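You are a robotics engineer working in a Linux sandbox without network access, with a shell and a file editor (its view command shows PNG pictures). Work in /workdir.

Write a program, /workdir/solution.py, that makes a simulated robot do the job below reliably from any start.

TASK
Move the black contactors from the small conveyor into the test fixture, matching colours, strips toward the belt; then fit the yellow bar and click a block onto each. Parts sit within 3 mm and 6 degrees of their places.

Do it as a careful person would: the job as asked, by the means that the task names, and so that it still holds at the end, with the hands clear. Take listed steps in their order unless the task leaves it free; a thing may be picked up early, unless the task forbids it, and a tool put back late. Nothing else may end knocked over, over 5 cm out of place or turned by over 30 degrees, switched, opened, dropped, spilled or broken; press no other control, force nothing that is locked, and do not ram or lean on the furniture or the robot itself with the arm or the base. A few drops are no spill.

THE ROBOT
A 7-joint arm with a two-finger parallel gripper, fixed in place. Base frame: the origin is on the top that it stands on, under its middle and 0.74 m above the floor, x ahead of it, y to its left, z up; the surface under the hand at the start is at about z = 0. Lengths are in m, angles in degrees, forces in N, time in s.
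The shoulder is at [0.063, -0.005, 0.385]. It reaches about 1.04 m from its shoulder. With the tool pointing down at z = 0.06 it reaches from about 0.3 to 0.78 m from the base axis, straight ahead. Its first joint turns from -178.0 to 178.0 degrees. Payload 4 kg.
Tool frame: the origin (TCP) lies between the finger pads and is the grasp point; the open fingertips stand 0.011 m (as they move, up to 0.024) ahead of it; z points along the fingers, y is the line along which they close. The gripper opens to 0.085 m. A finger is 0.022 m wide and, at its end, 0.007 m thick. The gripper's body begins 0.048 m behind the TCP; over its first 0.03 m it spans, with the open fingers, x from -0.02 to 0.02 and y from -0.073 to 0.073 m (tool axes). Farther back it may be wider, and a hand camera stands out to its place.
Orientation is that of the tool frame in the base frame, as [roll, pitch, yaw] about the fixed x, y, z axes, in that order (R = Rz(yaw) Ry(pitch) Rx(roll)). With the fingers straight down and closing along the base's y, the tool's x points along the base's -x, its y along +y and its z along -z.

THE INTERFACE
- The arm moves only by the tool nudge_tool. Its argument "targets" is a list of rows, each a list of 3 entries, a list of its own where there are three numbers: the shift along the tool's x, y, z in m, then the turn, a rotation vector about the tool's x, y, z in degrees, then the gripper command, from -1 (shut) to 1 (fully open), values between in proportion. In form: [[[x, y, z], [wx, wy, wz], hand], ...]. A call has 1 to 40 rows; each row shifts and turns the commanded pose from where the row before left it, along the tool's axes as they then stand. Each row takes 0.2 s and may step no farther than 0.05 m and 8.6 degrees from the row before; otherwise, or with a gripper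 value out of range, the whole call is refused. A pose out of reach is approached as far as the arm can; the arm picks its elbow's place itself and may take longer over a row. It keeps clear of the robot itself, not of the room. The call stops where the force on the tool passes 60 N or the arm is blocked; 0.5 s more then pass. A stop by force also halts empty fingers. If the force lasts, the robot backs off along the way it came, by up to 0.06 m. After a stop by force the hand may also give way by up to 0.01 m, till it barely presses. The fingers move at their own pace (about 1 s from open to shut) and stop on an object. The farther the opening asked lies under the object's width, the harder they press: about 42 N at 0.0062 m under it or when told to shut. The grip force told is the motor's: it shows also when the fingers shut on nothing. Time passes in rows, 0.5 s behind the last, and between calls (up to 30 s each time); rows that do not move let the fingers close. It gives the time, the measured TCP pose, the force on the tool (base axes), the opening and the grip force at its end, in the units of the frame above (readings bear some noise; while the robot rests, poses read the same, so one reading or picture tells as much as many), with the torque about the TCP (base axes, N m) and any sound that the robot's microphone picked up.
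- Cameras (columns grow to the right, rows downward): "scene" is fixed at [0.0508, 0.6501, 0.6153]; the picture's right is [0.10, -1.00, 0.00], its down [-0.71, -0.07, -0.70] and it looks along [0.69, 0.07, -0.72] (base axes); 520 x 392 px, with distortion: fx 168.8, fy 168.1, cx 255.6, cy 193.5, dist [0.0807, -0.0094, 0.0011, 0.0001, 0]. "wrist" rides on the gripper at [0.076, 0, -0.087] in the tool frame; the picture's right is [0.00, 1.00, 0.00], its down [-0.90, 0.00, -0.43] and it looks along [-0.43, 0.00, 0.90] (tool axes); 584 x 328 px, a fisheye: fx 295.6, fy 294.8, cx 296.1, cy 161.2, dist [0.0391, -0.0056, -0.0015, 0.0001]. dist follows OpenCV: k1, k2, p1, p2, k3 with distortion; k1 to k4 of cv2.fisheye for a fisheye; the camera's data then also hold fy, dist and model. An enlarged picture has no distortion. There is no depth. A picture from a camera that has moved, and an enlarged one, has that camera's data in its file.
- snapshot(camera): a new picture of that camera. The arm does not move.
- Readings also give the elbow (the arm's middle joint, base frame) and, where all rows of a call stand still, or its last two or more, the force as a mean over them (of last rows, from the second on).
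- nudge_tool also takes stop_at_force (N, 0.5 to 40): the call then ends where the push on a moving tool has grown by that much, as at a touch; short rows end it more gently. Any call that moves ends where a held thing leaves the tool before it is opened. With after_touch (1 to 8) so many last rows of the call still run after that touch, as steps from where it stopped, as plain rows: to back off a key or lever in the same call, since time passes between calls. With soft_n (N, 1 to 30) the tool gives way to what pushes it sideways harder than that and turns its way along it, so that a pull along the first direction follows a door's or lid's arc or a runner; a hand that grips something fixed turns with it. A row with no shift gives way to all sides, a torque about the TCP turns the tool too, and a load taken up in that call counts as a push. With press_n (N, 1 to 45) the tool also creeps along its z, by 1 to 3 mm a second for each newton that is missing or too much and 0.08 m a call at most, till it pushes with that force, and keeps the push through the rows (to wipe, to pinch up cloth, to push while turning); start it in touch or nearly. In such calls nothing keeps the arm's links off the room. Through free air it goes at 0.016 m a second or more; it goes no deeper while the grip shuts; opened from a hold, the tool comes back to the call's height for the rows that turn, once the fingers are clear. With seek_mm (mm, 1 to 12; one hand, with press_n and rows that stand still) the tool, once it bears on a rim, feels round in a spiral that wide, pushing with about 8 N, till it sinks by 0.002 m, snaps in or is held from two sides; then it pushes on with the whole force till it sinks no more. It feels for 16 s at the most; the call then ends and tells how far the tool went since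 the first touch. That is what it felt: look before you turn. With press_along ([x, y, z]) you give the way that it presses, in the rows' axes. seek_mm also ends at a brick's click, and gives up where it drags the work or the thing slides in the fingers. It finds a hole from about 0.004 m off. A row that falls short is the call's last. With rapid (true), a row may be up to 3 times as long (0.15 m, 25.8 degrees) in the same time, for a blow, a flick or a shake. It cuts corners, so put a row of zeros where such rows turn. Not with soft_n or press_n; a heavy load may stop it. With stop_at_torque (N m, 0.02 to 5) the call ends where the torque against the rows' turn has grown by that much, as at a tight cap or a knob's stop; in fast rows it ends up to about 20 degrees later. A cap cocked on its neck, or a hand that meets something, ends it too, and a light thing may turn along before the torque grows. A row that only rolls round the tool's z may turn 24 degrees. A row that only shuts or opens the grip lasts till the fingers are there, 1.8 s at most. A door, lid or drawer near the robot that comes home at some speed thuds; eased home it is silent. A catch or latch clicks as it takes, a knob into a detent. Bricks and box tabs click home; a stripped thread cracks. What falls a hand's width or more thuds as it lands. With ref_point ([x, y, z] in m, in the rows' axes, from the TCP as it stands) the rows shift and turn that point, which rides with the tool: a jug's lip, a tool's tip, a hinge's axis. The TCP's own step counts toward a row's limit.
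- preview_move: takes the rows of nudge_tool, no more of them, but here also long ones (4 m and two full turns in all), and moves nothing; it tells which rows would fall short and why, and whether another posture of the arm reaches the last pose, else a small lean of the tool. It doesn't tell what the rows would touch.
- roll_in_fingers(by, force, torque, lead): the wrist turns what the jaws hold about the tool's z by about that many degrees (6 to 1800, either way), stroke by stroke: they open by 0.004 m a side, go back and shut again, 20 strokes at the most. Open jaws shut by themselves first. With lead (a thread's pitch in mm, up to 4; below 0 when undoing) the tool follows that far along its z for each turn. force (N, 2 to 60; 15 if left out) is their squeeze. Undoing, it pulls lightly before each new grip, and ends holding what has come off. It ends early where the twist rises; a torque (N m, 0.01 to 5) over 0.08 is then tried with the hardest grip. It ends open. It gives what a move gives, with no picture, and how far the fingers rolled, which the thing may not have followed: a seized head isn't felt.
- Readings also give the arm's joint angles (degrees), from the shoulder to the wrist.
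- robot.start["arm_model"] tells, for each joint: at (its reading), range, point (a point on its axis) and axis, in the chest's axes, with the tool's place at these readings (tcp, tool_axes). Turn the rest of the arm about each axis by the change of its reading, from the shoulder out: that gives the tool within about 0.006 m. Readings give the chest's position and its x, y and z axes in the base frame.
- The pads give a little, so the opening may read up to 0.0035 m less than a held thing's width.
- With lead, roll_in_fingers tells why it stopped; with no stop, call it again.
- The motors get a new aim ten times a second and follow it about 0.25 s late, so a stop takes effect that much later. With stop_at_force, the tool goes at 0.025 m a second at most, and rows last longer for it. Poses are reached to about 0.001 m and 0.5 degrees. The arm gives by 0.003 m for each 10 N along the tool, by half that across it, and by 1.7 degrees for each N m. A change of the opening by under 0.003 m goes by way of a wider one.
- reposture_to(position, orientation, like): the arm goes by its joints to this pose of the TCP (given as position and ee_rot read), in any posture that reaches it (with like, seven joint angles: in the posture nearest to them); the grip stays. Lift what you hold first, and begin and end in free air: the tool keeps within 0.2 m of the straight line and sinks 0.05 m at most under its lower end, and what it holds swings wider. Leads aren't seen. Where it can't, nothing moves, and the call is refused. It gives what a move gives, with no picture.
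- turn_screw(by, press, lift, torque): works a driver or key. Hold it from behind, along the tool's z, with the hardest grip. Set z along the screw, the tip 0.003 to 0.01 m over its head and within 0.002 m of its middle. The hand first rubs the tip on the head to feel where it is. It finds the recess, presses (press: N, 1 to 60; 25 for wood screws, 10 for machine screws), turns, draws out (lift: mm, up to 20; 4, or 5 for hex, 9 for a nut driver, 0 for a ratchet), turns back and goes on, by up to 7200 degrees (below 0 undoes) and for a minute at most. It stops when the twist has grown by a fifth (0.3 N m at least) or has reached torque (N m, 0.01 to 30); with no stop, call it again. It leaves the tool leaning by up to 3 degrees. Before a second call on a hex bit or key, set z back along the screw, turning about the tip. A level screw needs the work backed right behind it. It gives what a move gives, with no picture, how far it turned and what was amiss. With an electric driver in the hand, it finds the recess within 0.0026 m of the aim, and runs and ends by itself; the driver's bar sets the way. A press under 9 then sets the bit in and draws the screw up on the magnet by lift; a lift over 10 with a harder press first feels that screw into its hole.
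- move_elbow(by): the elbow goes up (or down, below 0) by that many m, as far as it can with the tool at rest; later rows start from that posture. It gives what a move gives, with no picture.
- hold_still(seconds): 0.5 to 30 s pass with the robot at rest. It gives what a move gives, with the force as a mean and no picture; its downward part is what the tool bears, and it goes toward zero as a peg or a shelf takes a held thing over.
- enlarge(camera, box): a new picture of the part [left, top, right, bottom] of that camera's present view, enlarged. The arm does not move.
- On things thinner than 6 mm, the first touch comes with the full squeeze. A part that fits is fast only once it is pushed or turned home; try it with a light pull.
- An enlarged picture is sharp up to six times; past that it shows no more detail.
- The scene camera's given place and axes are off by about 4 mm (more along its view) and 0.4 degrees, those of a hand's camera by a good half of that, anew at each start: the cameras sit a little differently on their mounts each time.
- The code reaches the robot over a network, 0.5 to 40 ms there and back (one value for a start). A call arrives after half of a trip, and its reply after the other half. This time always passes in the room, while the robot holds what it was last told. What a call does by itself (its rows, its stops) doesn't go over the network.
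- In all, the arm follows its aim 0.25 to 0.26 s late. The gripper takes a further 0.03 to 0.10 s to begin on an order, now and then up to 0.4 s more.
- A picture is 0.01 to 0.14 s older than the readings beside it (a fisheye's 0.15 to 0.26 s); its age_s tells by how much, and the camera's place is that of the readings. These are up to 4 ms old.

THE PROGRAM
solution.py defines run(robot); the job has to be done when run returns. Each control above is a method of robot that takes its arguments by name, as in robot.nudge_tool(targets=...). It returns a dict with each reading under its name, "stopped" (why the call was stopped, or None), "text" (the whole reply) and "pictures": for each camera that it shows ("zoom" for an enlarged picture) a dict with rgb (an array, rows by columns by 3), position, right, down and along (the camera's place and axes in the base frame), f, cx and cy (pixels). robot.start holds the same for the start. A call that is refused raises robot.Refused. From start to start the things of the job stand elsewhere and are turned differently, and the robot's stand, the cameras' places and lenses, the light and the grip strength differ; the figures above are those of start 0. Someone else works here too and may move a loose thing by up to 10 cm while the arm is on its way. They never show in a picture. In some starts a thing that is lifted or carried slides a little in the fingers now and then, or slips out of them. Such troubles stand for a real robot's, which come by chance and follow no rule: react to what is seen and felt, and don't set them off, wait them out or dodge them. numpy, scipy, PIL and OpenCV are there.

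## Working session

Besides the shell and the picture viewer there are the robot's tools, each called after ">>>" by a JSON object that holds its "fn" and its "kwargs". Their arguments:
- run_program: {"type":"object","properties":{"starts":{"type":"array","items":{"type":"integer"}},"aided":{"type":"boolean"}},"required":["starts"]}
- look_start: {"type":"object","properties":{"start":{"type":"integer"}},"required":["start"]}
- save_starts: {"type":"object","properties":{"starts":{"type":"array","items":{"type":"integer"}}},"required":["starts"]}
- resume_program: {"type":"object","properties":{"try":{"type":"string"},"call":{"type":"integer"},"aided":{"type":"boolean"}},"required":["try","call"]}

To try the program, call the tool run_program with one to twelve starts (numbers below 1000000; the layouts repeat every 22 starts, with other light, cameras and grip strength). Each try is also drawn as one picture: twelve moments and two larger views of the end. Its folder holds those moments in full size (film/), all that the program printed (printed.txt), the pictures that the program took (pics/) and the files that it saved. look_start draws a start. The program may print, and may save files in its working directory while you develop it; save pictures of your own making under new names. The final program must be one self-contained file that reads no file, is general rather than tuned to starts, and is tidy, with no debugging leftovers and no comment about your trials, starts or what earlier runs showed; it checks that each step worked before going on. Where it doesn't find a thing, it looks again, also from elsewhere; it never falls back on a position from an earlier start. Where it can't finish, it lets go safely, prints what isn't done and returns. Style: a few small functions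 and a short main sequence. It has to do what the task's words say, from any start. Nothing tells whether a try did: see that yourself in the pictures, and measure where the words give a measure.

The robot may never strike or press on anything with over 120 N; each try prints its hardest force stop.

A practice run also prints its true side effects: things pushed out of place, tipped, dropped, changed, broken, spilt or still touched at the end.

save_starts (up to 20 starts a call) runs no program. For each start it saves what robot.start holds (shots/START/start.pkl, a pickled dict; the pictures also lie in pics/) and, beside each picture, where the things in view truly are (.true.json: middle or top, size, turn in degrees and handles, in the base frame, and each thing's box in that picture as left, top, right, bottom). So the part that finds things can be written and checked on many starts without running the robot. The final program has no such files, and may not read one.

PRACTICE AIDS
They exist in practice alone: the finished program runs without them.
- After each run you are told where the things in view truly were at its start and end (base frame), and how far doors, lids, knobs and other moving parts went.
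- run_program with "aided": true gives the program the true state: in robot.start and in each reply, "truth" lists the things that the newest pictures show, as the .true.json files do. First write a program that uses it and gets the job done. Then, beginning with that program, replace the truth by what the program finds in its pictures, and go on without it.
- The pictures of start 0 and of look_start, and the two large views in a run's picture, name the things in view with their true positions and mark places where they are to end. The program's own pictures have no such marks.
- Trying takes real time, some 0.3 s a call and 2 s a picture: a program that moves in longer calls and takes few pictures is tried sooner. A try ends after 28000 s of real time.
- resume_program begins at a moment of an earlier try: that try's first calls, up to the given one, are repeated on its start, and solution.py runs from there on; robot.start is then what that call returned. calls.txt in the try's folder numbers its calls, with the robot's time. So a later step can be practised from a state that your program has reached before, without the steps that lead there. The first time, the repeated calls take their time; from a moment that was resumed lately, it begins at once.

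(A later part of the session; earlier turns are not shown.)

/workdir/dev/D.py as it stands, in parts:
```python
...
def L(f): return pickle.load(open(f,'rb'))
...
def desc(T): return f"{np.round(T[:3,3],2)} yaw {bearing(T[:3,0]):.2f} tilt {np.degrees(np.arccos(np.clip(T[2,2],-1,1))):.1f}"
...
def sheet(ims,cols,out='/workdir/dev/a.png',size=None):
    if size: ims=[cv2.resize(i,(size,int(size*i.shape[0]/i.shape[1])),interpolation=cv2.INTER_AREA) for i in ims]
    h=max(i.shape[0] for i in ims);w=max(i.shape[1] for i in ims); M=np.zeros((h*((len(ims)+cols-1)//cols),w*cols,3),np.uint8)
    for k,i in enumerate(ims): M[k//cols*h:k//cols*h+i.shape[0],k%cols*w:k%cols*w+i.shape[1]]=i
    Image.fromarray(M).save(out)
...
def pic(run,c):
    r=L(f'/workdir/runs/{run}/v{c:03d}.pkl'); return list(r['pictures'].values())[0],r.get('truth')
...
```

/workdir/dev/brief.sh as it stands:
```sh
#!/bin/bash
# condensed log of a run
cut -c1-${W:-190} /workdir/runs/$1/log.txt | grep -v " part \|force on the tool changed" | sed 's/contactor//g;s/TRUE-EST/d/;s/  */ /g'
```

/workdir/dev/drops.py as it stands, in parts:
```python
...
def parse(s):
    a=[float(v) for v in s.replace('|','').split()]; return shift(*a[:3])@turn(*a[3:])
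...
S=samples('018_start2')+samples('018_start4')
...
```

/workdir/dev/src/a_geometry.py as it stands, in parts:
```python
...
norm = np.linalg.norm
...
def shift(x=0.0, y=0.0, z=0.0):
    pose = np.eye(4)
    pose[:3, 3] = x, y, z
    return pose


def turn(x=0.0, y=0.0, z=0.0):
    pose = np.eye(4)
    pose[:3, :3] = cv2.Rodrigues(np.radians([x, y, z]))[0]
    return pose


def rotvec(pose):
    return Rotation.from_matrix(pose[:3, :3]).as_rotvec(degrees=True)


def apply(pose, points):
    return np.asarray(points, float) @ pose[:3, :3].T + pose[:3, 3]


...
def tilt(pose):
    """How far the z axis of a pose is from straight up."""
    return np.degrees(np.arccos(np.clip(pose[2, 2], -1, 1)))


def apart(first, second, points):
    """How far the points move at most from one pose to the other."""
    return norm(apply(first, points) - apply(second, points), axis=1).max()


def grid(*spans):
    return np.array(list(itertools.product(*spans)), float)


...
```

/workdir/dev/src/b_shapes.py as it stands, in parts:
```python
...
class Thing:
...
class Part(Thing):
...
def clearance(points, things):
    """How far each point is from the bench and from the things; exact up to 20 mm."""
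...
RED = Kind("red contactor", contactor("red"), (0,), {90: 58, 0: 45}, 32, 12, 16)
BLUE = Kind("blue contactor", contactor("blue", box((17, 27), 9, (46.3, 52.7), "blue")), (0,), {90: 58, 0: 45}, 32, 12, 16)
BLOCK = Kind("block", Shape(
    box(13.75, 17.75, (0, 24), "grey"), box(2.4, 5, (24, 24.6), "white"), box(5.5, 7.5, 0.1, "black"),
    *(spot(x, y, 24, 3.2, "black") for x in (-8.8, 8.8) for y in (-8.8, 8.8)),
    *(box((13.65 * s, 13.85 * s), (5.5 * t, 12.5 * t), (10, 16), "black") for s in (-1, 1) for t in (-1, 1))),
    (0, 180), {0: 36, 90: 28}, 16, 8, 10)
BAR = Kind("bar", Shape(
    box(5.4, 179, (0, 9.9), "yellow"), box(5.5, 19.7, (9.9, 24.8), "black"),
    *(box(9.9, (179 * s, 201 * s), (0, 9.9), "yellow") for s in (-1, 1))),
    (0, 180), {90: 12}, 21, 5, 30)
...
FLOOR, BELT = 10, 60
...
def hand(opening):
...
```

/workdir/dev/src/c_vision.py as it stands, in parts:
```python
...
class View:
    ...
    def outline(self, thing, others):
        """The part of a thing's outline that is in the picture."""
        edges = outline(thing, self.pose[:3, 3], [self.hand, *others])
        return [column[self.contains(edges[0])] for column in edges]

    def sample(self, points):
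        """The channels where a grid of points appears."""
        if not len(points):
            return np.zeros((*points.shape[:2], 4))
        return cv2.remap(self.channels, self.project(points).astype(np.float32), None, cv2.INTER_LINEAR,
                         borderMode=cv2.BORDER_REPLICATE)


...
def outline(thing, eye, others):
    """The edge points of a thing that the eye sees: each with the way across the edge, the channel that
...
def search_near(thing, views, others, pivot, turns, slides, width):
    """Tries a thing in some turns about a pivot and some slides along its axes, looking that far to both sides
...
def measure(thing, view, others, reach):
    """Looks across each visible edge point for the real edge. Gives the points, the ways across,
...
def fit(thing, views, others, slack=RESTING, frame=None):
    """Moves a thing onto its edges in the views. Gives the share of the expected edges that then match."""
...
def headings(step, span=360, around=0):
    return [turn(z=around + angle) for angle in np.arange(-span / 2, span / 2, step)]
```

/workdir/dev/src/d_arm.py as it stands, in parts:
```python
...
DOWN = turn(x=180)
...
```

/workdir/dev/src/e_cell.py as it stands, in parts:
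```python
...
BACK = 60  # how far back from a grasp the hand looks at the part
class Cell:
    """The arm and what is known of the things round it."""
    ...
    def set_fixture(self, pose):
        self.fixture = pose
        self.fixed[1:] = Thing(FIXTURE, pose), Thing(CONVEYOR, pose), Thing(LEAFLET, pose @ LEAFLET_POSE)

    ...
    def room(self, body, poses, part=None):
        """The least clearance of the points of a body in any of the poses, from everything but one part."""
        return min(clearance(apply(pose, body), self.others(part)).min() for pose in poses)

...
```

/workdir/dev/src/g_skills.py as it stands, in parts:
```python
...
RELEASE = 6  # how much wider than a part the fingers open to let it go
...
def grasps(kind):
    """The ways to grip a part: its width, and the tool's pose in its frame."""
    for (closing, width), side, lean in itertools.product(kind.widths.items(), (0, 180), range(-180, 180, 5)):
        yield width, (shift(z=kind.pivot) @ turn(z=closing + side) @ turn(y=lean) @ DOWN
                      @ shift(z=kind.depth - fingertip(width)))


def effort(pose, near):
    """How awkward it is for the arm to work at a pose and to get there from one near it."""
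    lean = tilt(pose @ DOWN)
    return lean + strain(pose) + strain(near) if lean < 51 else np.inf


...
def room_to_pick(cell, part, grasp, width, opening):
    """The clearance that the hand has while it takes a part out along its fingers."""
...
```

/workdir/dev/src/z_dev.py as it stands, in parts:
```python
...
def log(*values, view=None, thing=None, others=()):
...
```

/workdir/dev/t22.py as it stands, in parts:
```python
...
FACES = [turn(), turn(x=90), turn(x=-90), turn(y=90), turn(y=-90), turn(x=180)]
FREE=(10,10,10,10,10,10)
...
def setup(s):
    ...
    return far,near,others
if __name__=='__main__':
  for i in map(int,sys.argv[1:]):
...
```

>>> {"fn": "run_program", "kwargs": {"starts": [0,3,5,6,7,8], "aided": true}}

```text
start 0: the program ran to its end; ended at 468 s after 209 calls; force stops 0; side effects: none; picture: runs/019_start0/film.png
truly, at the start (base frame, m): low volt contactor middle [0.42, 0.341, 0.091], turned -89.0 degrees; mini contactor middle [0.42, 0.423, 0.091], turned -91.0 degrees; low volt contactor middle [0.421, 0.496, 0.091], turned 96.0 degrees; mini contactor middle [0.424, 0.567, 0.091], turned -89.0 degrees; mini contactor middle [0.419, 0.705, 0.091], turned 87.0 degrees; clamping bar middle [0.147, 0.511, 0.013], turned -86.0 degrees; auxiliary block middle [0.213, 0.33, 0.012], turned -56.0 degrees; auxiliary block middle [0.219, 0.249, 0.012], turned -83.0 degrees; auxiliary block middle [0.36, 0.262, 0.012], turned 9.0 degrees; auxiliary block middle [0.303, 0.181, 0.012], turned -93.0 degrees; auxiliary block middle [0.286, 0.255, 0.012], turned -67.0 degrees; leaflet middle [0.587, 0.531, 0.243], turned -92.0 degrees
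truly, at the end (base frame, m): low volt contactor middle [0.29, 0.609, 0.041], turned -90.0 degrees; mini contactor middle [0.289, 0.678, 0.041], turned -90.0 degrees; low volt contactor middle [0.29, 0.398, 0.041], turned -90.0 degrees; mini contactor middle [0.29, 0.538, 0.041], turned -90.0 degrees; mini contactor middle [0.29, 0.468, 0.041], turned -90.0 degrees; clamping bar middle [0.268, 0.537, 0.067], turned -90.0 degrees; auxiliary block middle [0.29, 0.398, 0.079], turned -91.0 degrees; auxiliary block middle [0.29, 0.468, 0.079], turned -90.0 degrees; auxiliary block middle [0.29, 0.609, 0.079], turned 90.0 degrees; auxiliary block middle [0.29, 0.538, 0.079], turned -90.0 degrees; auxiliary block middle [0.289, 0.678, 0.079], turned -90.0 degrees; leaflet middle [0.587, 0.531, 0.243], turned -92.0 degrees

start 3: the program ran to its end; ended at 581 s after 233 calls; force stops 0; side effects: none; picture: runs/019_start3/film.png
truly, at the start (base frame, m): low volt contactor middle [0.42, 0.341, 0.091], turned -89.0 degrees; mini contactor middle [0.42, 0.423, 0.091], turned -92.0 degrees; low volt contactor middle [0.42, 0.505, 0.091], turned 91.0 degrees; mini contactor middle [0.42, 0.578, 0.091], turned -89.0 degrees; mini contactor middle [0.42, 0.669, 0.091], turned 89.0 degrees; clamping bar middle [0.153, 0.594, 0.013], turned -89.0 degrees; auxiliary block middle [0.142, 0.33, 0.012], turned -80.0 degrees; auxiliary block middle [0.167, 0.217, 0.012], turned -129.0 degrees; auxiliary block middle [0.342, 0.281, 0.012], turned -10.0 degrees; auxiliary block middle [0.413, 0.224, 0.012], turned -97.0 degrees; auxiliary block middle [0.24, 0.267, 0.012], turned -68.0 degrees; leaflet middle [0.586, 0.523, 0.243], turned -90.0 degrees
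truly, at the end (base frame, m): low volt contactor middle [0.29, 0.608, 0.041], turned -90.0 degrees; mini contactor middle [0.42, 0.423, 0.091], turned -92.0 degrees; low volt contactor middle [0.29, 0.398, 0.041], turned -90.0 degrees; mini contactor middle [0.29, 0.468, 0.041], turned -90.0 degrees; mini contactor middle [0.29, 0.538, 0.041], turned -90.0 degrees; clamping bar middle [0.268, 0.538, 0.067], turned -90.0 degrees; auxiliary block middle [0.142, 0.33, 0.012], turned -80.0 degrees; auxiliary block middle [0.29, 0.398, 0.079], turned -89.0 degrees; auxiliary block middle [0.29, 0.608, 0.079], turned 90.0 degrees; auxiliary block middle [0.29, 0.468, 0.079], turned -90.0 degrees; auxiliary block middle [0.29, 0.538, 0.079], turned -90.0 degrees; leaflet middle [0.586, 0.523, 0.243], turned -90.0 degrees
TROUBLE a red contactor cannot be gripped where it is
TROUBLE a red contactor cannot be gripped where it is
TROUBLE a red contactor cannot be gripped where it is

start 5: the program ran to its end; ended at 490 s after 205 calls; force stops 0; side effects: none; picture: runs/019_start5/film.png
truly, at the start (base frame, m): low volt contactor middle [0.421, 0.337, 0.091], turned -82.0 degrees; mini contactor middle [0.421, 0.423, 0.091], turned -88.0 degrees; low volt contactor middle [0.42, 0.505, 0.091], turned 91.0 degrees; mini contactor middle [0.416, 0.57, 0.091], turned -90.0 degrees; mini contactor middle [0.417, 0.701, 0.091], turned 93.0 degrees; clamping bar middle [0.149, 0.537, 0.013], turned -85.0 degrees; auxiliary block middle [0.185, 0.285, 0.012], turned -74.0 degrees; auxiliary block middle [0.211, 0.224, 0.012], turned -117.0 degrees; auxiliary block middle [0.291, 0.276, 0.012], turned -39.0 degrees; auxiliary block middle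 [0.364, 0.262, 0.012], turned -88.0 degrees; auxiliary block middle [0.446, 0.196, 0.012], turned -80.0 degrees
truly, at the end (base frame, m): low volt contactor middle [0.29, 0.608, 0.041], turned -90.0 degrees; mini contactor middle [0.42, 0.432, 0.095], turned -100.0 degrees; low volt contactor middle [0.29, 0.398, 0.041], turned -90.0 degrees; mini contactor middle [0.289, 0.538, 0.041], turned -90.0 degrees; mini contactor middle [0.29, 0.468, 0.041], turned -90.0 degrees; clamping bar middle [0.268, 0.538, 0.067], turned -90.0 degrees; auxiliary block middle [0.29, 0.468, 0.079], turned -90.0 degrees; auxiliary block middle [0.29, 0.398, 0.079], turned 90.0 degrees; auxiliary block middle [0.291, 0.276, 0.012], turned -39.0 degrees; auxiliary block middle [0.29, 0.608, 0.079], turned -90.0 degrees; auxiliary block middle [0.289, 0.538, 0.079], turned -90.0 degrees; leaflet middle [0.584, 0.535, 0.243], turned -90.0 degrees
TROUBLE a part slipped out of the fingers

start 6: the program ran to its end; ended at 280 s after 98 calls; force stops 0; side effects: none; picture: runs/019_start6/film.png
truly, at the start (base frame, m): low volt contactor middle [0.535, -0.056, 0.091], turned -131.0 degrees; mini contactor middle [0.596, 0.002, 0.091], turned -137.0 degrees; low volt contactor middle [0.65, 0.06, 0.091], turned 45.0 degrees; mini contactor middle [0.724, 0.129, 0.091], turned -128.0 degrees; mini contactor middle [0.792, 0.2, 0.091], turned 48.0 degrees; clamping bar middle [0.48, 0.25, 0.013], turned -144.0 degrees; auxiliary block middle [0.335, 0.048, 0.012], turned -137.0 degrees; auxiliary block middle [0.28, -0.003, 0.012], turned -137.0 degrees; auxiliary block middle [0.423, -0.025, 0.012], turned -38.0 degrees; auxiliary block middle [0.254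, 0.038, 0.012], turned -138.0 degrees; auxiliary block middle [0.407, -0.127, 0.012], turned -123.0 degrees; leaflet middle [0.784, -0.045, 0.243], turned -135.0 degrees
truly, at the end (base frame, m): low volt contactor middle [0.635, 0.224, 0.041], turned -135.0 degrees; mini contactor middle [0.685, 0.274, 0.041], turned -134.0 degrees; low volt contactor middle [0.65, 0.06, 0.091], turned 45.0 degrees; mini contactor middle [0.724, 0.129, 0.091], turned -128.0 degrees; mini contactor middle [0.792, 0.2, 0.091], turned 48.0 degrees; clamping bar middle [0.48, 0.25, 0.013], turned -144.0 degrees; auxiliary block middle [0.335, 0.048, 0.012], turned -137.0 degrees; auxiliary block middle [0.28, -0.003, 0.012], turned -137.0 degrees; auxiliary block middle [0.423, -0.025, 0.012], turned -38.0 degrees; auxiliary block middle [0.254, 0.038, 0.012], turned -138.0 degrees; auxiliary block middle [0.407, -0.127, 0.012], turned -123.0 degrees; leaflet middle [0.784, -0.045, 0.243], turned -135.0 degrees
TROUBLE a blue contactor was not found
Traceback (most recent call last):
  File "solution.py", line 1029, in run
    _run(_Spy(robot))
    ~~~~^^^^^^^^^^^^^
  File "solution.py", line 962, in run
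    y = max(y for y in pockets if pockets[y] is part.kind)
ValueError: max() iterable argument is empty

start 7: the program ran to its end; ended at 600 s after 231 calls; force stops 0; side effects: none; picture: runs/019_start7/film.png
truly, at the start (base frame, m): low volt contactor middle [0.42, 0.341, 0.091], turned -89.0 degrees; mini contactor middle [0.42, 0.407, 0.091], turned -82.0 degrees; low volt contactor middle [0.416, 0.503, 0.091], turned 90.0 degrees; mini contactor middle [0.416, 0.606, 0.091], turned -89.0 degrees; mini contactor middle [0.421, 0.685, 0.091], turned 82.0 degrees; clamping bar middle [0.169, 0.577, 0.013], turned -92.0 degrees; auxiliary block middle [0.161, 0.327, 0.012], turned -54.0 degrees; auxiliary block middle [0.101, 0.311, 0.012], turned -104.0 degrees; auxiliary block middle [0.22, 0.252, 0.012], turned -25.0 degrees; auxiliary block middle [0.225, 0.191, 0.012], turned -108.0 degrees; auxiliary block middle [0.387, 0.222, 0.012], turned -100.0 degrees; contact carrier middle [0.365, -0.082, 0.017], turned -88.0 degrees; copper coil middle [0.28, -0.082, 0.012], turned -85.0 degrees
truly, at the end (base frame, m): low volt contactor middle [0.29, 0.608, 0.041], turned -90.0 degrees; mini contactor middle [0.42, 0.407, 0.091], turned -82.0 degrees; low volt contactor middle [0.289, 0.399, 0.041], turned -90.0 degrees; mini contactor middle [0.289, 0.468, 0.041], turned -90.0 degrees; mini contactor middle [0.29, 0.539, 0.041], turned -90.0 degrees; clamping bar middle [0.268, 0.538, 0.067], turned -90.0 degrees; auxiliary block middle [0.161, 0.327, 0.012], turned -54.0 degrees; auxiliary block middle [0.29, 0.539, 0.079], turned -90.0 degrees; auxiliary block middle [0.289, 0.468, 0.079], turned -90.0 degrees;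 auxiliary block middle [0.29, 0.608, 0.079], turned -90.0 degrees; auxiliary block middle [0.289, 0.399, 0.079], turned -90.0 degrees; leaflet middle [0.587, 0.519, 0.243], turned -91.0 degrees
TROUBLE a red contactor cannot be gripped where it is
TROUBLE a red contactor cannot be gripped where it is
TROUBLE a red contactor cannot be gripped where it is

start 8: the program ran to its end; ended at 650 s after 249 calls; force stops 0; side effects: none; picture: runs/019_start8/film.png
truly, at the start (base frame, m): low volt contactor middle [0.538, -0.056, 0.091], turned -134.0 degrees; mini contactor middle [0.593, -0.002, 0.091], turned -132.0 degrees; low volt contactor middle [0.657, 0.061, 0.091], turned 52.0 degrees; mini contactor middle [0.705, 0.109, 0.091], turned -135.0 degrees; mini contactor middle [0.78, 0.188, 0.091], turned 47.0 degrees; clamping bar middle [0.521, 0.293, 0.013], turned -143.0 degrees; auxiliary block middle [0.283, 0.174, 0.012], turned -103.0 degrees; auxiliary block middle [0.238, 0.083, 0.012], turned -123.0 degrees; auxiliary block middle [0.312, 0.042, 0.012], turned -48.0 degrees; auxiliary block middle [0.331, -0.047, 0.012], turned -107.0 degrees; auxiliary block middle [0.459, -0.128, 0.012], turned -126.0 degrees; leaflet middle [0.784, -0.045, 0.243], turned -135.0 degrees
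truly, at the end (base frame, m): low volt contactor middle [0.635, 0.225, 0.041], turned -136.0 degrees; mini contactor middle [0.593, -0.002, 0.091], turned -132.0 degrees; low volt contactor middle [0.487, 0.076, 0.041], turned -135.0 degrees; mini contactor middle [0.536, 0.125, 0.041], turned -135.0 degrees; mini contactor middle [0.585, 0.175, 0.041], turned -135.0 degrees; clamping bar middle [0.57, 0.19, 0.067], turned -135.0 degrees; auxiliary block middle [0.283, 0.174, 0.012], turned -103.0 degrees; auxiliary block middle [0.635, 0.225, 0.079], turned -135.0 degrees; auxiliary block middle [0.536, 0.125, 0.079], turned -135.0 degrees; auxiliary block middle [0.585, 0.175, 0.079], turned 45.0 degrees; auxiliary block middle [0.487, 0.076, 0.079], turned -135.0 degrees; leaflet middle [0.784, -0.045, 0.243], turned -135.0 degrees
TROUBLE a red contactor cannot be gripped where it is
TROUBLE a red contactor cannot be gripped where it is
TROUBLE a red contactor cannot be gripped where it is
TROUBLE the fingers missed a block
```

```bash
cd /workdir; for n in 0 3 5 6 7 8; do echo == $n; grep "TROUBLE\|MOVED\|left the tool\|thud\|DATA.* 90 " runs/019_start$n/log.txt | sed 's/contactor//g;s/  */ /g' | cut -c1-260 | awk '!/DATA/ || (++k%3==0)'; done; W=150 dev/brief.sh 019_start6 | head -60
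```

```text
== 0
== 3
c65 t209 TROUBLE a red cannot be gripped where it is <291.0 608.4 108.6 | -127.3 -127.1 0.3> 
c80 t239 DATA red 90 ([420.0, 423.0, 91.0], {'name': 'mini ', 'centre': [0.42, 0.423, 0.091], 'size': [0.045, 0.058, 0.062], 'yaw': -92.0, 'tilt': 0, 'foot_top_z': [0.06, 0.122]}) 
c80 t244 TROUBLE a red cannot be gripped where it is <419.1 423.1 180.9 | -46.1 173.9 0.2> 
c95 t269 DATA red 90 ([420.0, 423.0, 91.0], {'name': 'mini ', 'centre': [0.42, 0.423, 0.091], 'size': [0.045, 0.058, 0.062], 'yaw': -92.0, 'tilt': 0, 'foot_top_z': [0.06, 0.122]}) 
c95 t273 TROUBLE a red cannot be gripped where it is <419.3 423.6 181.0 | 46.0 -173.7 0.5> 
c110 t298 DATA red 90 ([420.0, 669.0, 91.0], {'name': 'mini ', 'centre': [0.42, 0.669, 0.091], 'size': [0.045, 0.058, 0.062], 'yaw': 89.0, 'tilt': 0, 'foot_top_z': [0.06, 0.122]}) 
== 5
c68 t196 ! nudge_tool stopped in row 8: the held thing left the tool; the commanded pose is None [0.3834, 0.5251, 0.1701] 0.05 [-2.4, 1.9, 0.1] 
c68 t196 TROUBLE a part slipped out of the fingers <383.4 525.1 170.1 | -123.0 -126.3 -4.7> 
c83 t224 DATA red 90 ([420.0, 432.0, 95.0], {'name': 'mini ', 'centre': [0.42, 0.432, 0.095], 'size': [0.045, 0.058, 0.062], 'yaw': -100.0, 'tilt': 9, 'foot_top_z': [0.06, 0.13]}) 
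== 6
c59 t199 MOVED? blue <567.6 -85.4 60.0 | -0.0 0.0 138.4> [('low ', [0.635, 0.224, 0.041], -135.0, 0), ('mini', [0.596, 0.002, 0.091], -137.0, 0), ('low ', [0.65, 0.06, 0.091], 45.0, 0), ('mini', [0.724, 0.129, 0.091], -128.0, 0), ('mini', [0.792, 0.2, 0.091], 
c67 t231 TROUBLE a blue was not found <567.6 -86.2 311.0 | -68.8 -166.2 -0.3> 
c83 t260 DATA blue 90 ([567.6, -85.4, 60.0], None) 
== 7
c69 t237 TROUBLE a red cannot be gripped where it is <288.0 606.1 109.4 | -127.5 -126.8 0.3> 
c84 t266 DATA red 90 ([420.0, 407.0, 91.0], {'name': 'mini ', 'centre': [0.42, 0.407, 0.091], 'size': [0.045, 0.058, 0.062], 'yaw': -82.0, 'tilt': 0, 'foot_top_z': [0.06, 0.122]}) 
c84 t273 TROUBLE a red cannot be gripped where it is <419.2 407.0 181.4 | 46.7 -173.7 0.0> 
c99 t300 DATA red 90 ([420.0, 407.0, 91.0], {'name': 'mini ', 'centre': [0.42, 0.407, 0.091], 'size': [0.045, 0.058, 0.062], 'yaw': -82.0, 'tilt': 0, 'foot_top_z': [0.06, 0.122]}) 
c99 t304 TROUBLE a red cannot be gripped where it is <419.1 406.7 181.5 | -46.4 173.8 -0.5> 
c114 t329 DATA red 90 ([421.0, 685.0, 91.0], {'name': 'mini ', 'centre': [0.421, 0.685, 0.091], 'size': [0.045, 0.058, 0.062], 'yaw': 82.0, 'tilt': 0, 'foot_top_z': [0.06, 0.122]}) 
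== 8
c63 t211 TROUBLE a red cannot be gripped where it is <634.8 223.5 105.3 | 168.2 63.1 -0.1> 
c78 t242 DATA red 90 ([593.0, -2.0, 91.0], {'name': 'mini ', 'centre': [0.593, -0.002, 0.091], 'size': [0.045, 0.058, 0.062], 'yaw': -132.0, 'tilt': 0, 'foot_top_z': [0.06, 0.122]}) 
c78 t247 TROUBLE a red cannot be gripped where it is <593.7 -2.7 180.9 | 24.1 178.3 0.1> 
c93 t274 DATA red 90 ([593.0, -2.0, 91.0], {'name': 'mini ', 'centre': [0.593, -0.002, 0.091], 'size': [0.045, 0.058, 0.062], 'yaw': -132.0, 'tilt': 0, 'foot_top_z': [0.06, 0.122]}) 
c93 t278 TROUBLE a red cannot be gripped where it is <593.8 -2.5 180.8 | -23.9 -178.3 0.1> 
c108 t304 DATA red 90 ([780.0, 188.0, 91.0], {'name': 'mini ', 'centre': [0.78, 0.188, 0.091], 'size': [0.045, 0.058, 0.062], 'yaw': 47.0, 'tilt': 0, 'foot_top_z': [0.06, 0.122]}) 
c189 t446 TROUBLE the fingers missed a block <450.5 -140.2 91.8 | -156.2 -78.4 -13.5> 
c205 t468 DATA block 90 ([386.0, -87.0, 12.0], {'name': 'auxiliary block', 'centre': [0.386, -0.087, 0.012], 'size': [0.036, 0.028, 0.024], 'yaw': -127.0, 'tilt': 0, 'foot_top_z': [0.0, 0.024]}) 
c4 t21 fixture 0.79 <585.3 176.3 0.0 | 0.0 0.0 -45.0> 
c14 t40 fixture <585.8 175.0 0.0 | 0.0 0.0 -45.1> <73.8 0.2 -86.4 | -19.9 -20.0 88.4> ['blue ', 'red ', 'red ', 'blue conta
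c16 t47 window [0.8, 0.65, 0.56, 0.54, 0.34, 0.31, 0.3, 0.2] 
c17 t51 refine red 0.76 <596.3 2.1 60.0 | -0.0 0.0 -46.7> [o001] d [-0.3 -0.1 0.5] dyaw -0.3 tilt 0/0.0
c18 t56 refine blue 0.78 <534.8 -56.1 60.0 | 0.0 0.0 -41.7> [o002] d [0.2 0.1 0.5] dyaw 0.7 tilt 0/0.0
c19 t59 refine red 0.36 <626.5 -29.8 60.0 | -0.0 0.0 133.3> [o003] d [-30.5 31.8 0.5] dyaw -0.3 tilt 0/0.0
c20 t64 refine blue 0.51 <567.6 -85.4 60.0 | -0.0 0.0 138.4> [o004] d [-32.6 29.4 0.5] dyaw 0.6 tilt 0/0.0
c22 t74 window [0.8, 0.77, 0.56, 0.54, 0.26, 0.23, 0.09, 0.08] 
c23 t77 refine red 0.79 <724.5 129.0 60.0 | 0.0 0.0 -38.1> [o005] d [-0.5 -0. 0.5] dyaw 0.1 tilt 0/0.0
c24 t81 refine blue 0.82 <649.6 60.1 60.0 | 0.0 0.0 134.8> [o006] d [ 0.4 -0.1 0.5] dyaw 0.2 tilt 0/0.0
c25 t85 refine red 0.35 <758.8 101.9 60.0 | 0.0 -0.0 141.4> [o007] d [-34.8 27.1 0.5] dyaw 0.6 tilt 0/0.0
c26 t88 refine blue 0.38 <618.7 91.5 60.0 | 0.0 -0.0 -45.7> [o008] d [ 31.3 -31.5 0.5] dyaw 0.7 tilt 0/0.0
c28 t102 window [0.85, 0.63, 0.6, 0.06] 
c29 t106 refine bar 0.75 <480.2 249.9 0.0 | -0.0 -0.0 -54.0> [o009] d [-0.2 0.1 0.6] dyaw -0.0 tilt 0/0.0
c31 t112 window [0.74, 0.34, 0.22, 0.17] 
c32 t116 refine block 0.76 <334.8 47.4 0.0 | 0.0 0.0 -46.7> [o010] d [ 0.2 0.6 -0.3] dyaw -0.3 tilt 0/0.0
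c33 t122 refine block 0.72 <253.2 37.8 0.0 | 0.0 -0.0 -48.5> [o011] d [ 0.8 0.2 -0.3] dyaw 0.5 tilt 0/0.0
c35 t127 window [0.71, 0.25, 0.14, 0.13] 
c36 t130 refine block 0.73 <281.0 -3.5 0.0 | 0.0 -0.0 -46.3> [o012] d [-1. 0.5 -0.3] dyaw -0.7 tilt 0/0.0
c38 t136 window [0.72, 0.22, 0.18, 0.16] 
c39 t140 refine block 0.75 <423.1 -25.4 0.0 | 0.0 -0.0 52.2> [o013] d [-0.1 0.4 -0.3] dyaw -0.2 tilt 0/0.0
c41 t145 window [0.72, 0.26, 0.16, 0.13] 
c42 t150 refine block 0.77 <407.3 -127.2 0.0 | 0.0 0.0 -33.2> [o014] d [-0.3 0.2 -0.3] dyaw 0.2 tilt 0/0.0
c42 t155 plan blue 149.55 45 30.00 -49.74 -81.19 
c44 t164 refine blue 0.80 <535.0 -56.2 60.0 | 0.0 0.0 -41.3> [o015] d [-0. 0.2 0.5] dyaw 0.3 tilt 0/0.0
c47 t167 gripped 44.90 <-0.9 0.0 -0.1 | -0.1 0.1 -0.2> 
c50 t177 in hand blue 0.89 <-0.2 0.0 -0.1 | -0.0 -0.7 0.1> [o016] d [0.1 0.5 0.5] dyaw 0.1 tilt 0/0.8
c51 t180 hover <-0.0 0.2 15.2 | 0.2 0.2 -0.1> 
c56 t188 refine blue 0.91 <635.0 224.2 10.0 | 0.0 0.0 -45.0> [o017] d [-0. -0.2 0.5] dyaw -0.0 tilt 0/0.0
c56 t188 placed <-0.0 -0.4 0.0 | -0.0 -0.0 0.1> 
c56 t190 plan blue 116.31 45 0.00 147.98 -55.16 
c59 t199 refine blue 0.15 <553.1 -89.3 60.0 | -0.0 0.0 134.6> [o018] d [42.9 91.3 0.5] dyaw -1.6 tilt 0/0.0
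c59 t199 MOVED? blue <567.6 -85.4 60.0 | -0.0 0.0 138.4> [('low ', [0.635, 0.224, 0.041], -135.0, 0), ('mini', [0.596, 0.002, 0.091], -13
c61 t206 window [0.16, 0.14, 0.13, 0.04] 
c63 t215 window [0.34, 0.27, 0.26, 0.19] 
c64 t219 refine blue 0.33 <507.5 -56.0 60.0 | 0.0 0.0 134.0> [o019] d [88.5 58. 0.5] dyaw -1.0 tilt 0/0.0
c66 t228 window [0.37, 0.26, 0.18, 0.12] 
c67 t231 refine blue 0.18 <562.0 -26.4 60.0 | -0.0 -0.0 -45.8> [o020] d [34. 28.4 0.5] dyaw -1.2 tilt 0/0.0
c67 t231 TROUBLE a blue was not found <567.6 -86.2 311.0 | -68.8 -166.2 -0.3> 
c72 t238 DATA blue 220 ([567.6, -85.4, 60.0], None) 
c74 t241 DATA blue 220 ([567.6, -85.4, 60.0], None) 
c76 t246 DATA blue 220 ([567.6, -85.4, 60.0], None) 
c78 t250 DATA blue 90 ([567.6, -85.4, 60.0], None) 
c80 t255 DATA blue 90 ([567.6, -85.4, 60.0], None) 
c83 t260 DATA blue 90 ([567.6, -85.4, 60.0], None) 
c83 t260 plan red 0.03 58 0.00 43.12 21.28 
c85 t265 refine red 0.83 <596.0 1.7 60.0 | -0.0 0.0 -46.9> [o021] d [0. 0.3 0.5] dyaw -0.1 tilt 0/0.0
c88 t267 gripped 57.50 <0.2 -0.3 -0.2 | 0.1 -0.1 -0.2> 
c91 t276 in hand red 0.73 <0.1 -0.1 -0.6 | -0.1 -0.5 0.1> [o022] d [ 0.2 0.1 -0.1] dyaw 0.5 tilt 1/0.4
c92 t278 hover <-0.1 0.8 16.7 | -0.2 0.1 0.2> 
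c95 t291 ! nudge_tool stopped in row 3: it sank and bears again, or is held from two sides; None [0.6849, 0.2751, 0.0502] 0.06 [-0.3, 0.1, -1.1] 
c95 t291 down <-1.0 -0.5 1.0 | -1.9 0.0 0.5> [-0.3, 0.1, -1.1] 57.50 stopped in row 3: it sank and bears again, or is h 
c98 t295 refine red 0.80 <684.5 274.1 10.1 | -0.0 0.0 -44.7> [o023] d [ 0.5 -0.1 0.4] dyaw 0.7 tilt 0/0.0
c98 t295 placed <-0.5 -0.1 -0.0 | -0.0 -0.0 0.4> 
c98 t295 Traceback (most recent call last):
 File "solution.py", line 1029, in run
 _run(_Spy(robot))
 ~~~~^^^^^^^^^^^^^
 File "solution.py", line 962, in run
 y = max(y for y in pockets if pockets[y] is part.kind)
```

```bash
cd /workdir && W=170 dev/brief.sh 019_start8 | grep "^c18[0-9]"; cat > dev/t23.py <<'P'
from drops import *
run='019_start3'
class R: start=L('/workdir/shots/3/start.pkl')
cell=Cell(R)
KN={k.name:k for k in (RED,BLUE,BLOCK,BAR)}
for l in open(f'runs/{run}/log.txt'):
    m=re.match(r'c\d+ t\d+ fixture <(.*?)> <(.*?)>',l)
    if m: cell.set_fixture(parse(m[1]))
cell.parts=[Part(KN[n],p) for n,p in L(glob.glob(f'runs/{run}/known80.pkl')[0])]
for p in cell.parts: print(p.kind.name,desc(p.pose))
part=Part(RED,shift(420,423,60)@turn(z=-2)); cell.parts.append(part)
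seat=cell.fixture@shift(0,140,FLOOR)
for w,g in grasps(RED):
    if w==58 and tilt(g@DOWN)<21:
        print(w,rotvec(g@DOWN),effort(part.pose@g,part.pose@g@shift(z=-BACK)),effort(seat@g,shift(z=BACK)@seat@g),room_to_pick(cell,part,g,w,w+12),cell.room(hand(w+RELEASE).skin,[seat@g],part))
P
python3 dev/t23.py; W=170 dev/brief.sh 019_start3 | head -24
```

```text
c182 t436 refine block 0.80 <635.0 224.8 67.0 | -0.0 0.0 -44.8> [o034] d [ 0. 0.2 -0.2] dyaw -0.2 tilt 0/0.0
c182 t436 placed <-0.4 -0.1 0.0 | -0.0 -0.0 0.2> 
c182 t437 plan block 42.29 28 10.00 79.74 39.61 
c184 t442 refine block 0.74 <458.5 -128.2 0.0 | 0.0 -0.0 -36.5> [o035] d [ 0.5 0.2 -0.3] dyaw 0.5 tilt 0/0.0
c187 t444 gripped 18.90 <-1.2 0.6 1.1 | -0.2 0.3 -0.3> 
c189 t446 TROUBLE the fingers missed a block <450.5 -140.2 91.8 | -156.2 -78.4 -13.5> 
red contactor [463.93 422.08  60.  ] yaw 178.57 tilt 0.0
blue contactor [290.35 607.99  10.01] yaw -0.13 tilt 0.0
red contactor [419.83 578.29  60.  ] yaw 0.74 tilt 0.0
blue contactor [420.09 504.87  60.  ] yaw -178.72 tilt 0.0
bar [153.86 593.56  -0.  ] yaw 0.71 tilt 0.0
block [167.68 217.64   0.  ] yaw -38.52 tilt 0.0
block [342.38 280.73   0.  ] yaw 79.87 tilt 0.0
block [240.54 266.85   0.  ] yaw 21.38 tilt 0.0
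block [413.41 224.23   0.  ] yaw -7.27 tilt 0.0
block [142.5  329.43   0.  ] yaw -170.13 tilt 0.0
58 [ 15.69 -15.69  89.  ] 19.999999999999993 19.999999999999993 -15.181942957308422 6.333554261299305
58 [ 11.77 -11.77  89.44] 14.999999999999996 14.999999999999996 -15.075982156977489 6.972272154136586
58 [ 7.85 -7.85 89.75] 10.000000000000012 10.000000000000012 -14.48346085214574 7.710138922238041
58 [ 3.93 -3.93 89.94] 4.999999999999992 6.243628651235205 -13.932923629694372 8.541538953962274
58 [-0. -0. 90.] 0.0 53.40386927356508 -13.428560410309743 9.460144793054798
58 [-3.93  3.93 89.94] 4.999999999999992 inf -13.93291563261694 8.541538953962274
58 [-7.85  7.85 89.75] 10.000000000000012 inf -14.483452186751194 7.710138922238041
58 [-11.77  11.77  89.44] 14.999999999999996 inf -14.527433786029562 6.972272154136586
58 [-15.69  15.69  89.  ] 19.999999999999993 inf -14.955059178123207 6.333554261299305
58 [-15.69 -15.69 -89.  ] 38.72058041958638 inf -14.955059178123221 6.333554261299305
58 [-11.77 -11.77 -89.44] 32.7940144552732 inf -14.527433786029576 6.972272154136586
58 [ -7.85  -7.85 -89.75] 26.768427835004353 inf -14.48345218675118 7.710138922238041
58 [ -3.93  -3.93 -89.94] 20.63853811663816 inf -13.932915632616925 8.541538953962274
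58 [ -0.   0. -90.] 14.400063777508857 80.84367863538932 -13.428560410309728 9.460144793054798
58 [  3.93   3.93 -89.94] 18.05038280213348 33.18934085990599 -13.932923629694358 8.541538953962274
58 [  7.85   7.85 -89.75] 21.589348738003842 36.41707673922453 -14.483460852145726 7.710138922238041
58 [ 11.77  11.77 -89.44] 25.020238996937174 40.854945057437284 -15.075982156977474 6.972272154136586
58 [ 15.69  15.69 -89.  ] 28.35076612619842 45.26133138467468 -15.181942957308422 6.333554261299305
c3 t18 fixture 0.59 <290.2 533.7 0.0 | 0.0 0.0 -0.3> 
c13 t41 fixture <290.3 538.1 0.0 | 0.0 0.0 0.1> <76.1 4.3 -85.0 | -20.0 -19.9 88.0> ['blue ', 'red ', 'red ', 'blue ', 'red '
c15 t51 window [0.89, 0.57, 0.57, 0.54, 0.42, 0.22, 0.07, 0.06] 
c16 t56 refine red 0.88 <419.9 423.3 60.0 | -0.0 0.0 -1.5> [o001] d [ 0.1 -0.3 0.5] dyaw -0.5 tilt 0/0.0
c17 t59 refine red 0.51 <463.9 422.1 60.0 | 0.0 0.0 178.6> [o002] d [-43.9 0.9 0.5] dyaw -0.6 tilt 0/0.0
c18 t63 refine blue 0.68 <420.0 340.9 60.0 | 0.0 -0.0 0.8> [o003] d [0. 0.1 0.5] dyaw 0.2 tilt 0/0.0
c19 t65 refine blue 0.48 <463.8 341.6 60.0 | -0.0 0.0 -179.0> [o004] d [-43.8 -0.6 0.5] dyaw -0.0 tilt 0/0.0
c21 t75 window [0.9, 0.74, 0.52, 0.44, 0.34, 0.21, 0.18, 0.13] 
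c22 t80 refine red 0.90 <419.8 578.3 60.0 | -0.0 0.0 0.7> [o005] d [ 0.2 -0.3 0.5] dyaw 0.3 tilt 0/0.0
c23 t82 refine blue 0.79 <420.1 504.9 60.0 | 0.0 -0.0 -178.7> [o006] d [-0.1 0.1 0.5] dyaw -0.3 tilt 0/0.0
c24 t87 refine red 0.47 <463.9 578.9 60.0 | -0.0 -0.0 -179.4> [o007] d [-43.9 -0.9 0.5] dyaw 0.4 tilt 0/0.0
c25 t90 refine blue 0.37 <376.3 503.6 60.0 | 0.0 -0.0 1.5> [o008] d [43.7 1.4 0.5] dyaw -0.5 tilt 0/0.0
c27 t104 window [0.89, 0.53, 0.53, 0.16] 
c28 t110 refine bar 0.84 <153.9 593.6 -0.0 | -0.0 -0.0 0.7> [o009] d [-0.9 0.4 0.6] dyaw 0.3 tilt 0/0.0
c30 t114 window [0.23, 0.18, 0.14, 0.13] 
c32 t118 window [0.63, 0.35, 0.2, 0.07] 
c33 t122 refine block 0.69 <167.7 217.6 0.0 | -0.0 0.0 -38.5> [o010] d [-0.7 -0.6 -0.3] dyaw -0.5 tilt 0/0.0
c34 t125 refine block 0.46 <92.9 158.5 0.0 | -0.0 0.0 0.0> [o011] d [74.1 58.5 -0.3] dyaw -39.0 tilt 0/0.0
c36 t130 window [0.73, 0.66, 0.23, 0.22] 
c37 t135 refine block 0.77 <342.4 280.7 0.0 | 0.0 -0.0 79.9> [o012] d [-0.4 0.3 -0.3] dyaw 0.1 tilt 0/0.0
c38 t140 refine block 0.74 <240.5 266.8 0.0 | 0.0 -0.0 21.4> [o013] d [-0.5 0.2 -0.3] dyaw 0.6 tilt 0/0.0
c40 t144 window [0.25, 0.22, 0.15, 0.14] 
c42 t148 window [0.31, 0.25, 0.17, 0.14] 
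c43 t152 refine block 0.37 <419.6 258.6 -0.0 | -0.0 0.0 172.4> [o014] d [ -6.6 -34.6 -0.2] dyaw 0.6 tilt 0/0.0
```

```bash
cd /workdir && python3 - <<'P'
import sys; sys.path.insert(0,'dev')
from drops import *
ims=[]
def norm_rgb(p):
    rgb=p['rgb'].astype(np.float32); bright = rgb[rgb.sum(2) >= np.median(rgb.sum(2))] + 1
    rgb = cv2.GaussianBlur(rgb / np.median(bright / bright.mean(1, keepdims=True), axis=0), (0, 0), 0.7)
    return rgb, rgb.mean(2) + 0.25 * np.percentile(rgb, 90)
for run,c in (('018_start4',100),('018_start2',97),('019_start5',79),('019_start3',76),('019_start8',74)):
    try: p=pic(run,c)[0]
    except Exception: p=pic(run,c+1)[0]
    rgb,level=norm_rgb(p); g=(rgb[...,1]-rgb[...,0])/level
    f=lambda a:np.dstack([np.clip(a,0,255).astype(np.uint8)]*3)
    b=np.log(level)-np.log(level).min()
    ims.append([ (255*(p['rgb']/255)**.65).astype(np.uint8), f(b*160), f(128+g*400), f((b+2*np.clip(g,0,1))*160)])
sheet([r[k] for k in (0,2,3) for r in ims],5,size=270)
P
```

```text
(no output)
```

View /workdir/dev/a.png

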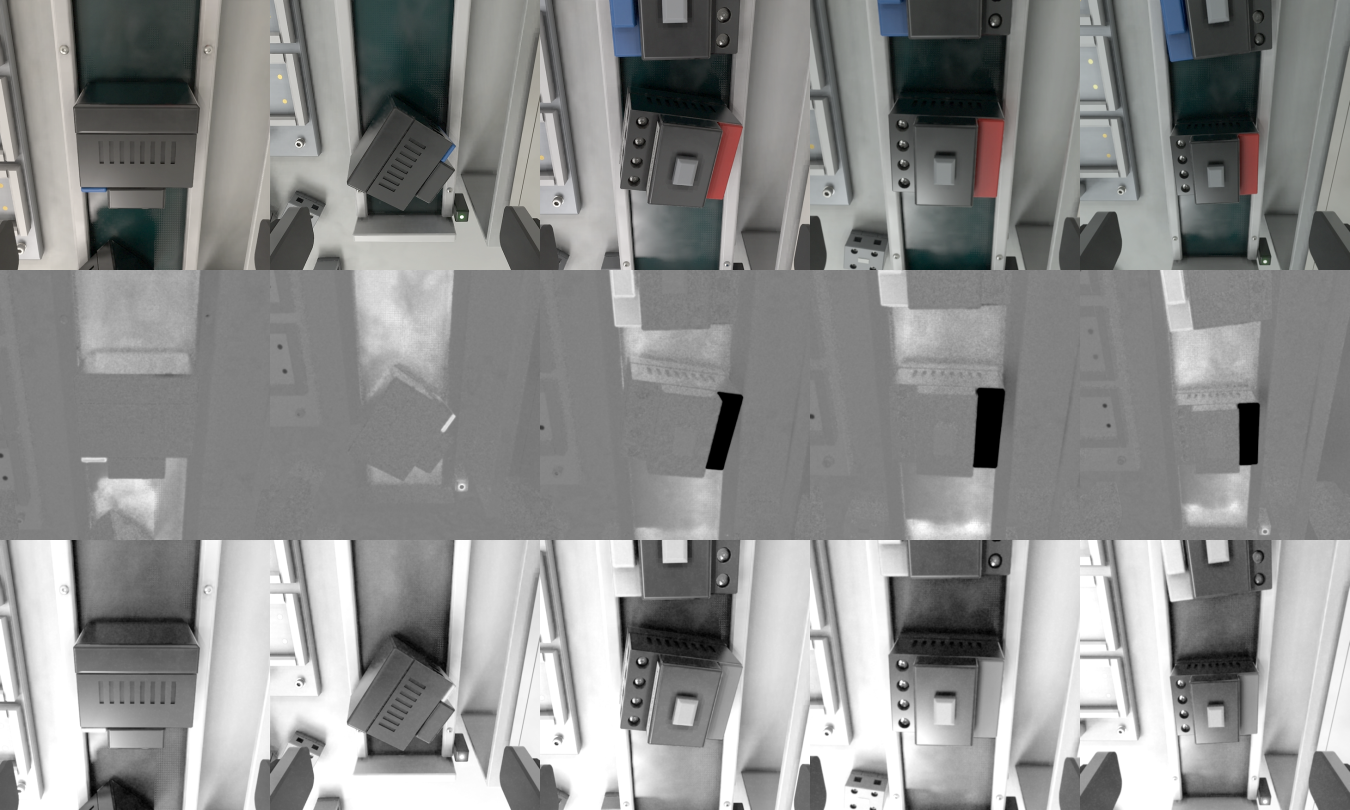

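```bash
cd /workdir && cat > dev/t24.py <<'P'
from drops import *
from t22 import setup, resting, FACES, FREE
import copy
SECTORS=8
def edge_maps(view, xs, ys, zs):
    planes = [cv2.GaussianBlur(view.sample(grid(xs, ys, [z]).reshape(len(xs), len(ys), 3)), (0, 0), 0.8) for z in zs]
    slopes = [3 * slope for slope in np.gradient(np.array(planes), axis=(1, 2))]
    @functools.lru_cache(None)
    def edge_map(channel, sector, sign):
        c, s = np.cos(sector * np.pi / SECTORS), np.sin(sector * np.pi / SECTORS)
        dx, dy = (slope[..., channel] for slope in slopes)
        across, along = np.clip(c * dx + s * dy, -1, 1), np.clip(c * dy - s * dx, -1, 1)
        return (sign * across if sign else UNS * (np.abs(across) - np.abs(along))).astype(np.float32)
    return edge_map
UNS=0.6
def search3(shape, views, centre, radius, rise, attitudes, cell, others=(), seen_with=(), count=1):
    """attitudes put the middle on the origin"""
    dz=2*cell; border=int(shape.radius/cell)+5; zb=int(shape.radius/dz)+1
    half=int(radius/cell); nz=int(rise/dz)+1
    xs,ys=(c+cell*np.arange(-half-border,half+border+1) for c in centre[:2]); zs=centre[2]+dz*np.arange(-zb,nz+zb)
    maps=[edge_maps(v,xs,ys,zs) for v in views]
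    places=grid(zs[zb:-zb],xs[border:-border],ys[border:-border])[:,[1,2,0]]
    room=clearance(places,others).reshape(nz,2*half+1,-1)
    free=room>0.6*np.ptp(shape.corners,axis=0).min()/2
    matches=[]; mid=centre+[0,0,rise/2]
    for att in attitudes:
        score=np.zeros(free.shape,np.float32); n=20*len(views)
        for view,edge_map in zip(views,maps):
            eye=view.pose[:3,3]
            points,across,channels,signs=outline(Thing(shape,shift(*mid)@att),eye,seen_with)
            rays=eye-points; level=np.round((points[:,2]-mid[2])/dz)
            flat=points+rays*((mid[2]+level*dz-points[:,2])/rays[:,2])[:,None]
            ij=np.clip(np.round((flat-mid)[:,:2]/cell).astype(int)+border,0,2*border)
            sector=np.round(np.arctan2(across[:,1],across[:,0])*SECTORS/np.pi).astype(int)
            signs=signs*np.where((sector//SECTORS)%2,-1,1)
            for (i,j),k,c,s,g in zip(ij,level.astype(int)+zb,channels,sector%SECTORS,signs):
                score+=edge_map(c,s,g)[k:k+nz,i:i+2*half+1,j:j+2*half+1]
            n+=np.sum(np.where(signs,1,UNS))
        score*=free/n
        matches.append((score.max(),shift(*places[score.argmax()])@att))
    return sorted(matches,key=lambda m:-m[0])

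def sparse(shape,k):
    s=copy.copy(shape); s.__dict__['edges']=tuple(c[::k] for c in shape.edges); return s
def quality(thing,views,others):
    R=[measure(thing,v,others,1) for v in views]; P,A,O,St,E=(np.concatenate(c) for c in zip(*R)); w=np.where(E,1,.5)
    return np.sum(w*St*(np.abs(O)<0.8))/(w.sum()+30*len(views))
def climb(thing, views, others, stages):
    full=thing.shape; thing.shape=sparse(full,3)
    for angle, step in stages:
        angle *= min(1, 60 / thing.shape.radius)
        turns = [turn(*axis) for axis in angle * np.r_[np.eye(3), -np.eye(3), np.zeros((1,3))]]
        slides = step * grid(*[(-1, 0, 1)] * 3)
        for _ in range(5):
            before = thing.pose
            thing.pose = search_near(thing, views, others, shift(*thing.middle), turns, slides, 0.8 * step)[0][1]
            if np.allclose(before, thing.pose): break
    thing.shape=full
    return fit(thing, views, others, FREE)
def attitudes(kind):
    faces=FACES if kind is BLOCK else FACES[:5] if kind is not BAR else [FACES[k] for k in (0,3,4)]
    tips=[turn()] if kind is BAR else [turn(*t) for t in ((0,0),(22,0),(-22,0),(0,22),(0,-22))]
    return [h@t@f@shift(*-kind.shape.middle) for f in faces for t in tips for h in headings(2 if kind is BAR else 20)]
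def locate(kind,views,others,centre,radius,rise,cell,stages,K=6):
    t=time.time(); shape=kind.shape
    M=search3(sparse(shape,3),views,centre,radius,rise,attitudes(kind),cell,others); t1=time.time()
    res=[];tried=[]
    for rank,(sc,p) in enumerate(M):
        if clearance(apply(p,shape.skin),others).min()<-10 or any(apart(p,q@turn(z=a),shape.corners)<0.45*min(shape.radius,50) for q in tried for a in kind.turns): continue
        tried.append(p); th=Thing(shape,p); q=climb(th,views,others,stages); res.append((quality(th,views,others),q,sc,len(res),th))
        if len(res)==K: break
    return sorted(res,key=lambda r:-r[0]),(t1-t,time.time()-t1)
if __name__=='__main__':
  mode=sys.argv[1]
  for i in map(int,sys.argv[2:]):
    s=S[i]; far,near,others=setup(s); true=np.array(s['true']['centre'])*1000; kind=s['kind']; cell=min(3,kind.shape.radius/13)
    if mode=='far': res,tt=locate(kind,far,others,s['where']*[1,1,0]+[0,0,10],80,100,cell,((10,2.5),(5,1.2)))
    else: res,tt=locate(kind,near,others,true+np.random.default_rng(i).uniform(-10,10,3)-[0,0,20],20,40,cell,((10,2.5),(5,1.2)))
    print(i,kind.name[:5],'tilt',s['true']['tilt'],np.round(tt),' | '.join('%.2f %.2f(%.2f#%d) d%.0f t%.0f'%(q,q0,sc,r,norm(th.middle-true),tilt(th.pose)) for q,q0,sc,r,th in res[:4]),flush=True)
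    pickle.dump([(r[0],r[-1].pose) for r in res],open(f'/tmp/{mode}{i}.pkl','wb'))
P
export OMP_NUM_THREADS=1 OPENBLAS_NUM_THREADS=1; (timeout 560 python3 dev/t24.py near 0 2 3 4 5 6 7 9 > /tmp/o1.txt 2>&1 &) ; timeout 560 python3 dev/t24.py near 10 11 12 13 14 16 17 18 ; sleep 20; cat /tmp/o1.txt
```

```text
10 blue  tilt 83 [ 8. 20.] 0.71 0.90(0.30#0) d1 t84 | 0.71 0.90(0.28#3) d1 t83 | 0.38 0.38(0.29#1) d8 t82 | 0.32 0.35(0.27#4) d9 t97
11 red c tilt 21 [ 7. 19.] 0.80 0.91(0.36#2) d1 t19 | 0.80 0.91(0.45#0) d1 t19 | 0.46 0.49(0.35#3) d5 t11 | 0.35 0.37(0.33#5) d5 t97
12 blue  tilt 90 [ 6. 18.] 0.65 0.76(0.25#0) d1 t90 | 0.34 0.31(0.23#2) d13 t105 | 0.31 0.24(0.24#1) d12 t89 | 0.31 0.32(0.22#5) d12 t117
13 red c tilt 72 [ 7. 20.] 0.72 0.80(0.38#5) d1 t72 | 0.65 0.71(0.53#0) d1 t72 | 0.64 0.70(0.39#3) d1 t72 | 0.42 0.47(0.39#4) d16 t116
14 red c tilt 90 [ 7. 21.] 0.64 0.68(0.36#0) d1 t91 | 0.37 0.39(0.30#4) d15 t90 | 0.36 0.33(0.30#5) d14 t114 | 0.34 0.35(0.33#1) d9 t111
16 block tilt 90 [6. 8.] 0.53 0.62(0.30#2) d1 t90 | 0.27 0.32(0.30#4) d3 t99 | 0.25 0.26(0.29#5) d8 t29 | 0.23 0.28(0.33#1) d19 t111
17 block tilt 20 [ 5. 12.] 0.62 0.69(0.27#2) d1 t21 | 0.62 0.69(0.37#0) d1 t21 | 0.37 0.46(0.36#1) d1 t20 | 0.26 0.27(0.27#4) d12 t77
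18 block tilt 90 [ 6. 14.] 0.41 0.55(0.26#3) d17 t69 | 0.39 0.45(0.29#2) d18 t61 | 0.36 0.48(0.30#0) d17 t77 | 0.36 0.49(0.29#1) d16 t100
0 blue  tilt 64 [ 8. 13.] 0.72 0.78(0.44#0) d1 t64 | 0.38 0.46(0.38#1) d8 t87 | 0.38 0.30(0.35#4) d4 t116 | 0.34 0.40(0.38#2) d7 t86
2 blue  tilt 96 [ 6. 15.] 0.66 0.80(0.26#2) d1 t96 | 0.57 0.65(0.26#1) d1 t92 | 0.29 0.33(0.26#3) d10 t117 | 0.26 0.27(0.25#5) d11 t85
3 red c tilt 32 [ 6. 19.] 0.67 0.73(0.54#0) d2 t32 | 0.46 0.56(0.45#1) d4 t122 | 0.41 0.47(0.39#5) d4 t122 | 0.39 0.51(0.40#3) d8 t107
4 red c tilt 8 [ 7. 20.] 0.80 0.93(0.37#0) d0 t7 | 0.51 0.54(0.33#4) d4 t95 | 0.48 0.48(0.34#3) d6 t89 | 0.35 0.43(0.35#2) d14 t24
5 block tilt 180 [7. 9.] 0.49 0.58(0.34#1) d1 t178 | 0.49 0.58(0.34#2) d1 t178 | 0.49 0.58(0.35#0) d1 t178 | 0.20 0.21(0.32#4) d12 t88
6 block tilt 180 [ 6. 10.] 0.35 0.43(0.25#3) d17 t66 | 0.24 0.27(0.30#1) d21 t89 | 0.22 0.27(0.24#4) d17 t121 | 0.21 0.22(0.30#0) d23 t82
7 block tilt 180 [6. 9.] 0.47 0.61(0.32#3) d17 t69 | 0.39 0.51(0.33#1) d17 t96 | 0.36 0.54(0.33#2) d16 t85 | 0.32 0.47(0.31#4) d15 t87
9 bar tilt 0 [17. 15.] 0.74 0.87(0.35#0) d1 t0 | 0.50 0.61(0.28#2) d29 t90 | 0.46 0.55(0.25#4) d26 t90 | 0.41 0.50(0.28#3) d15 t90
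```

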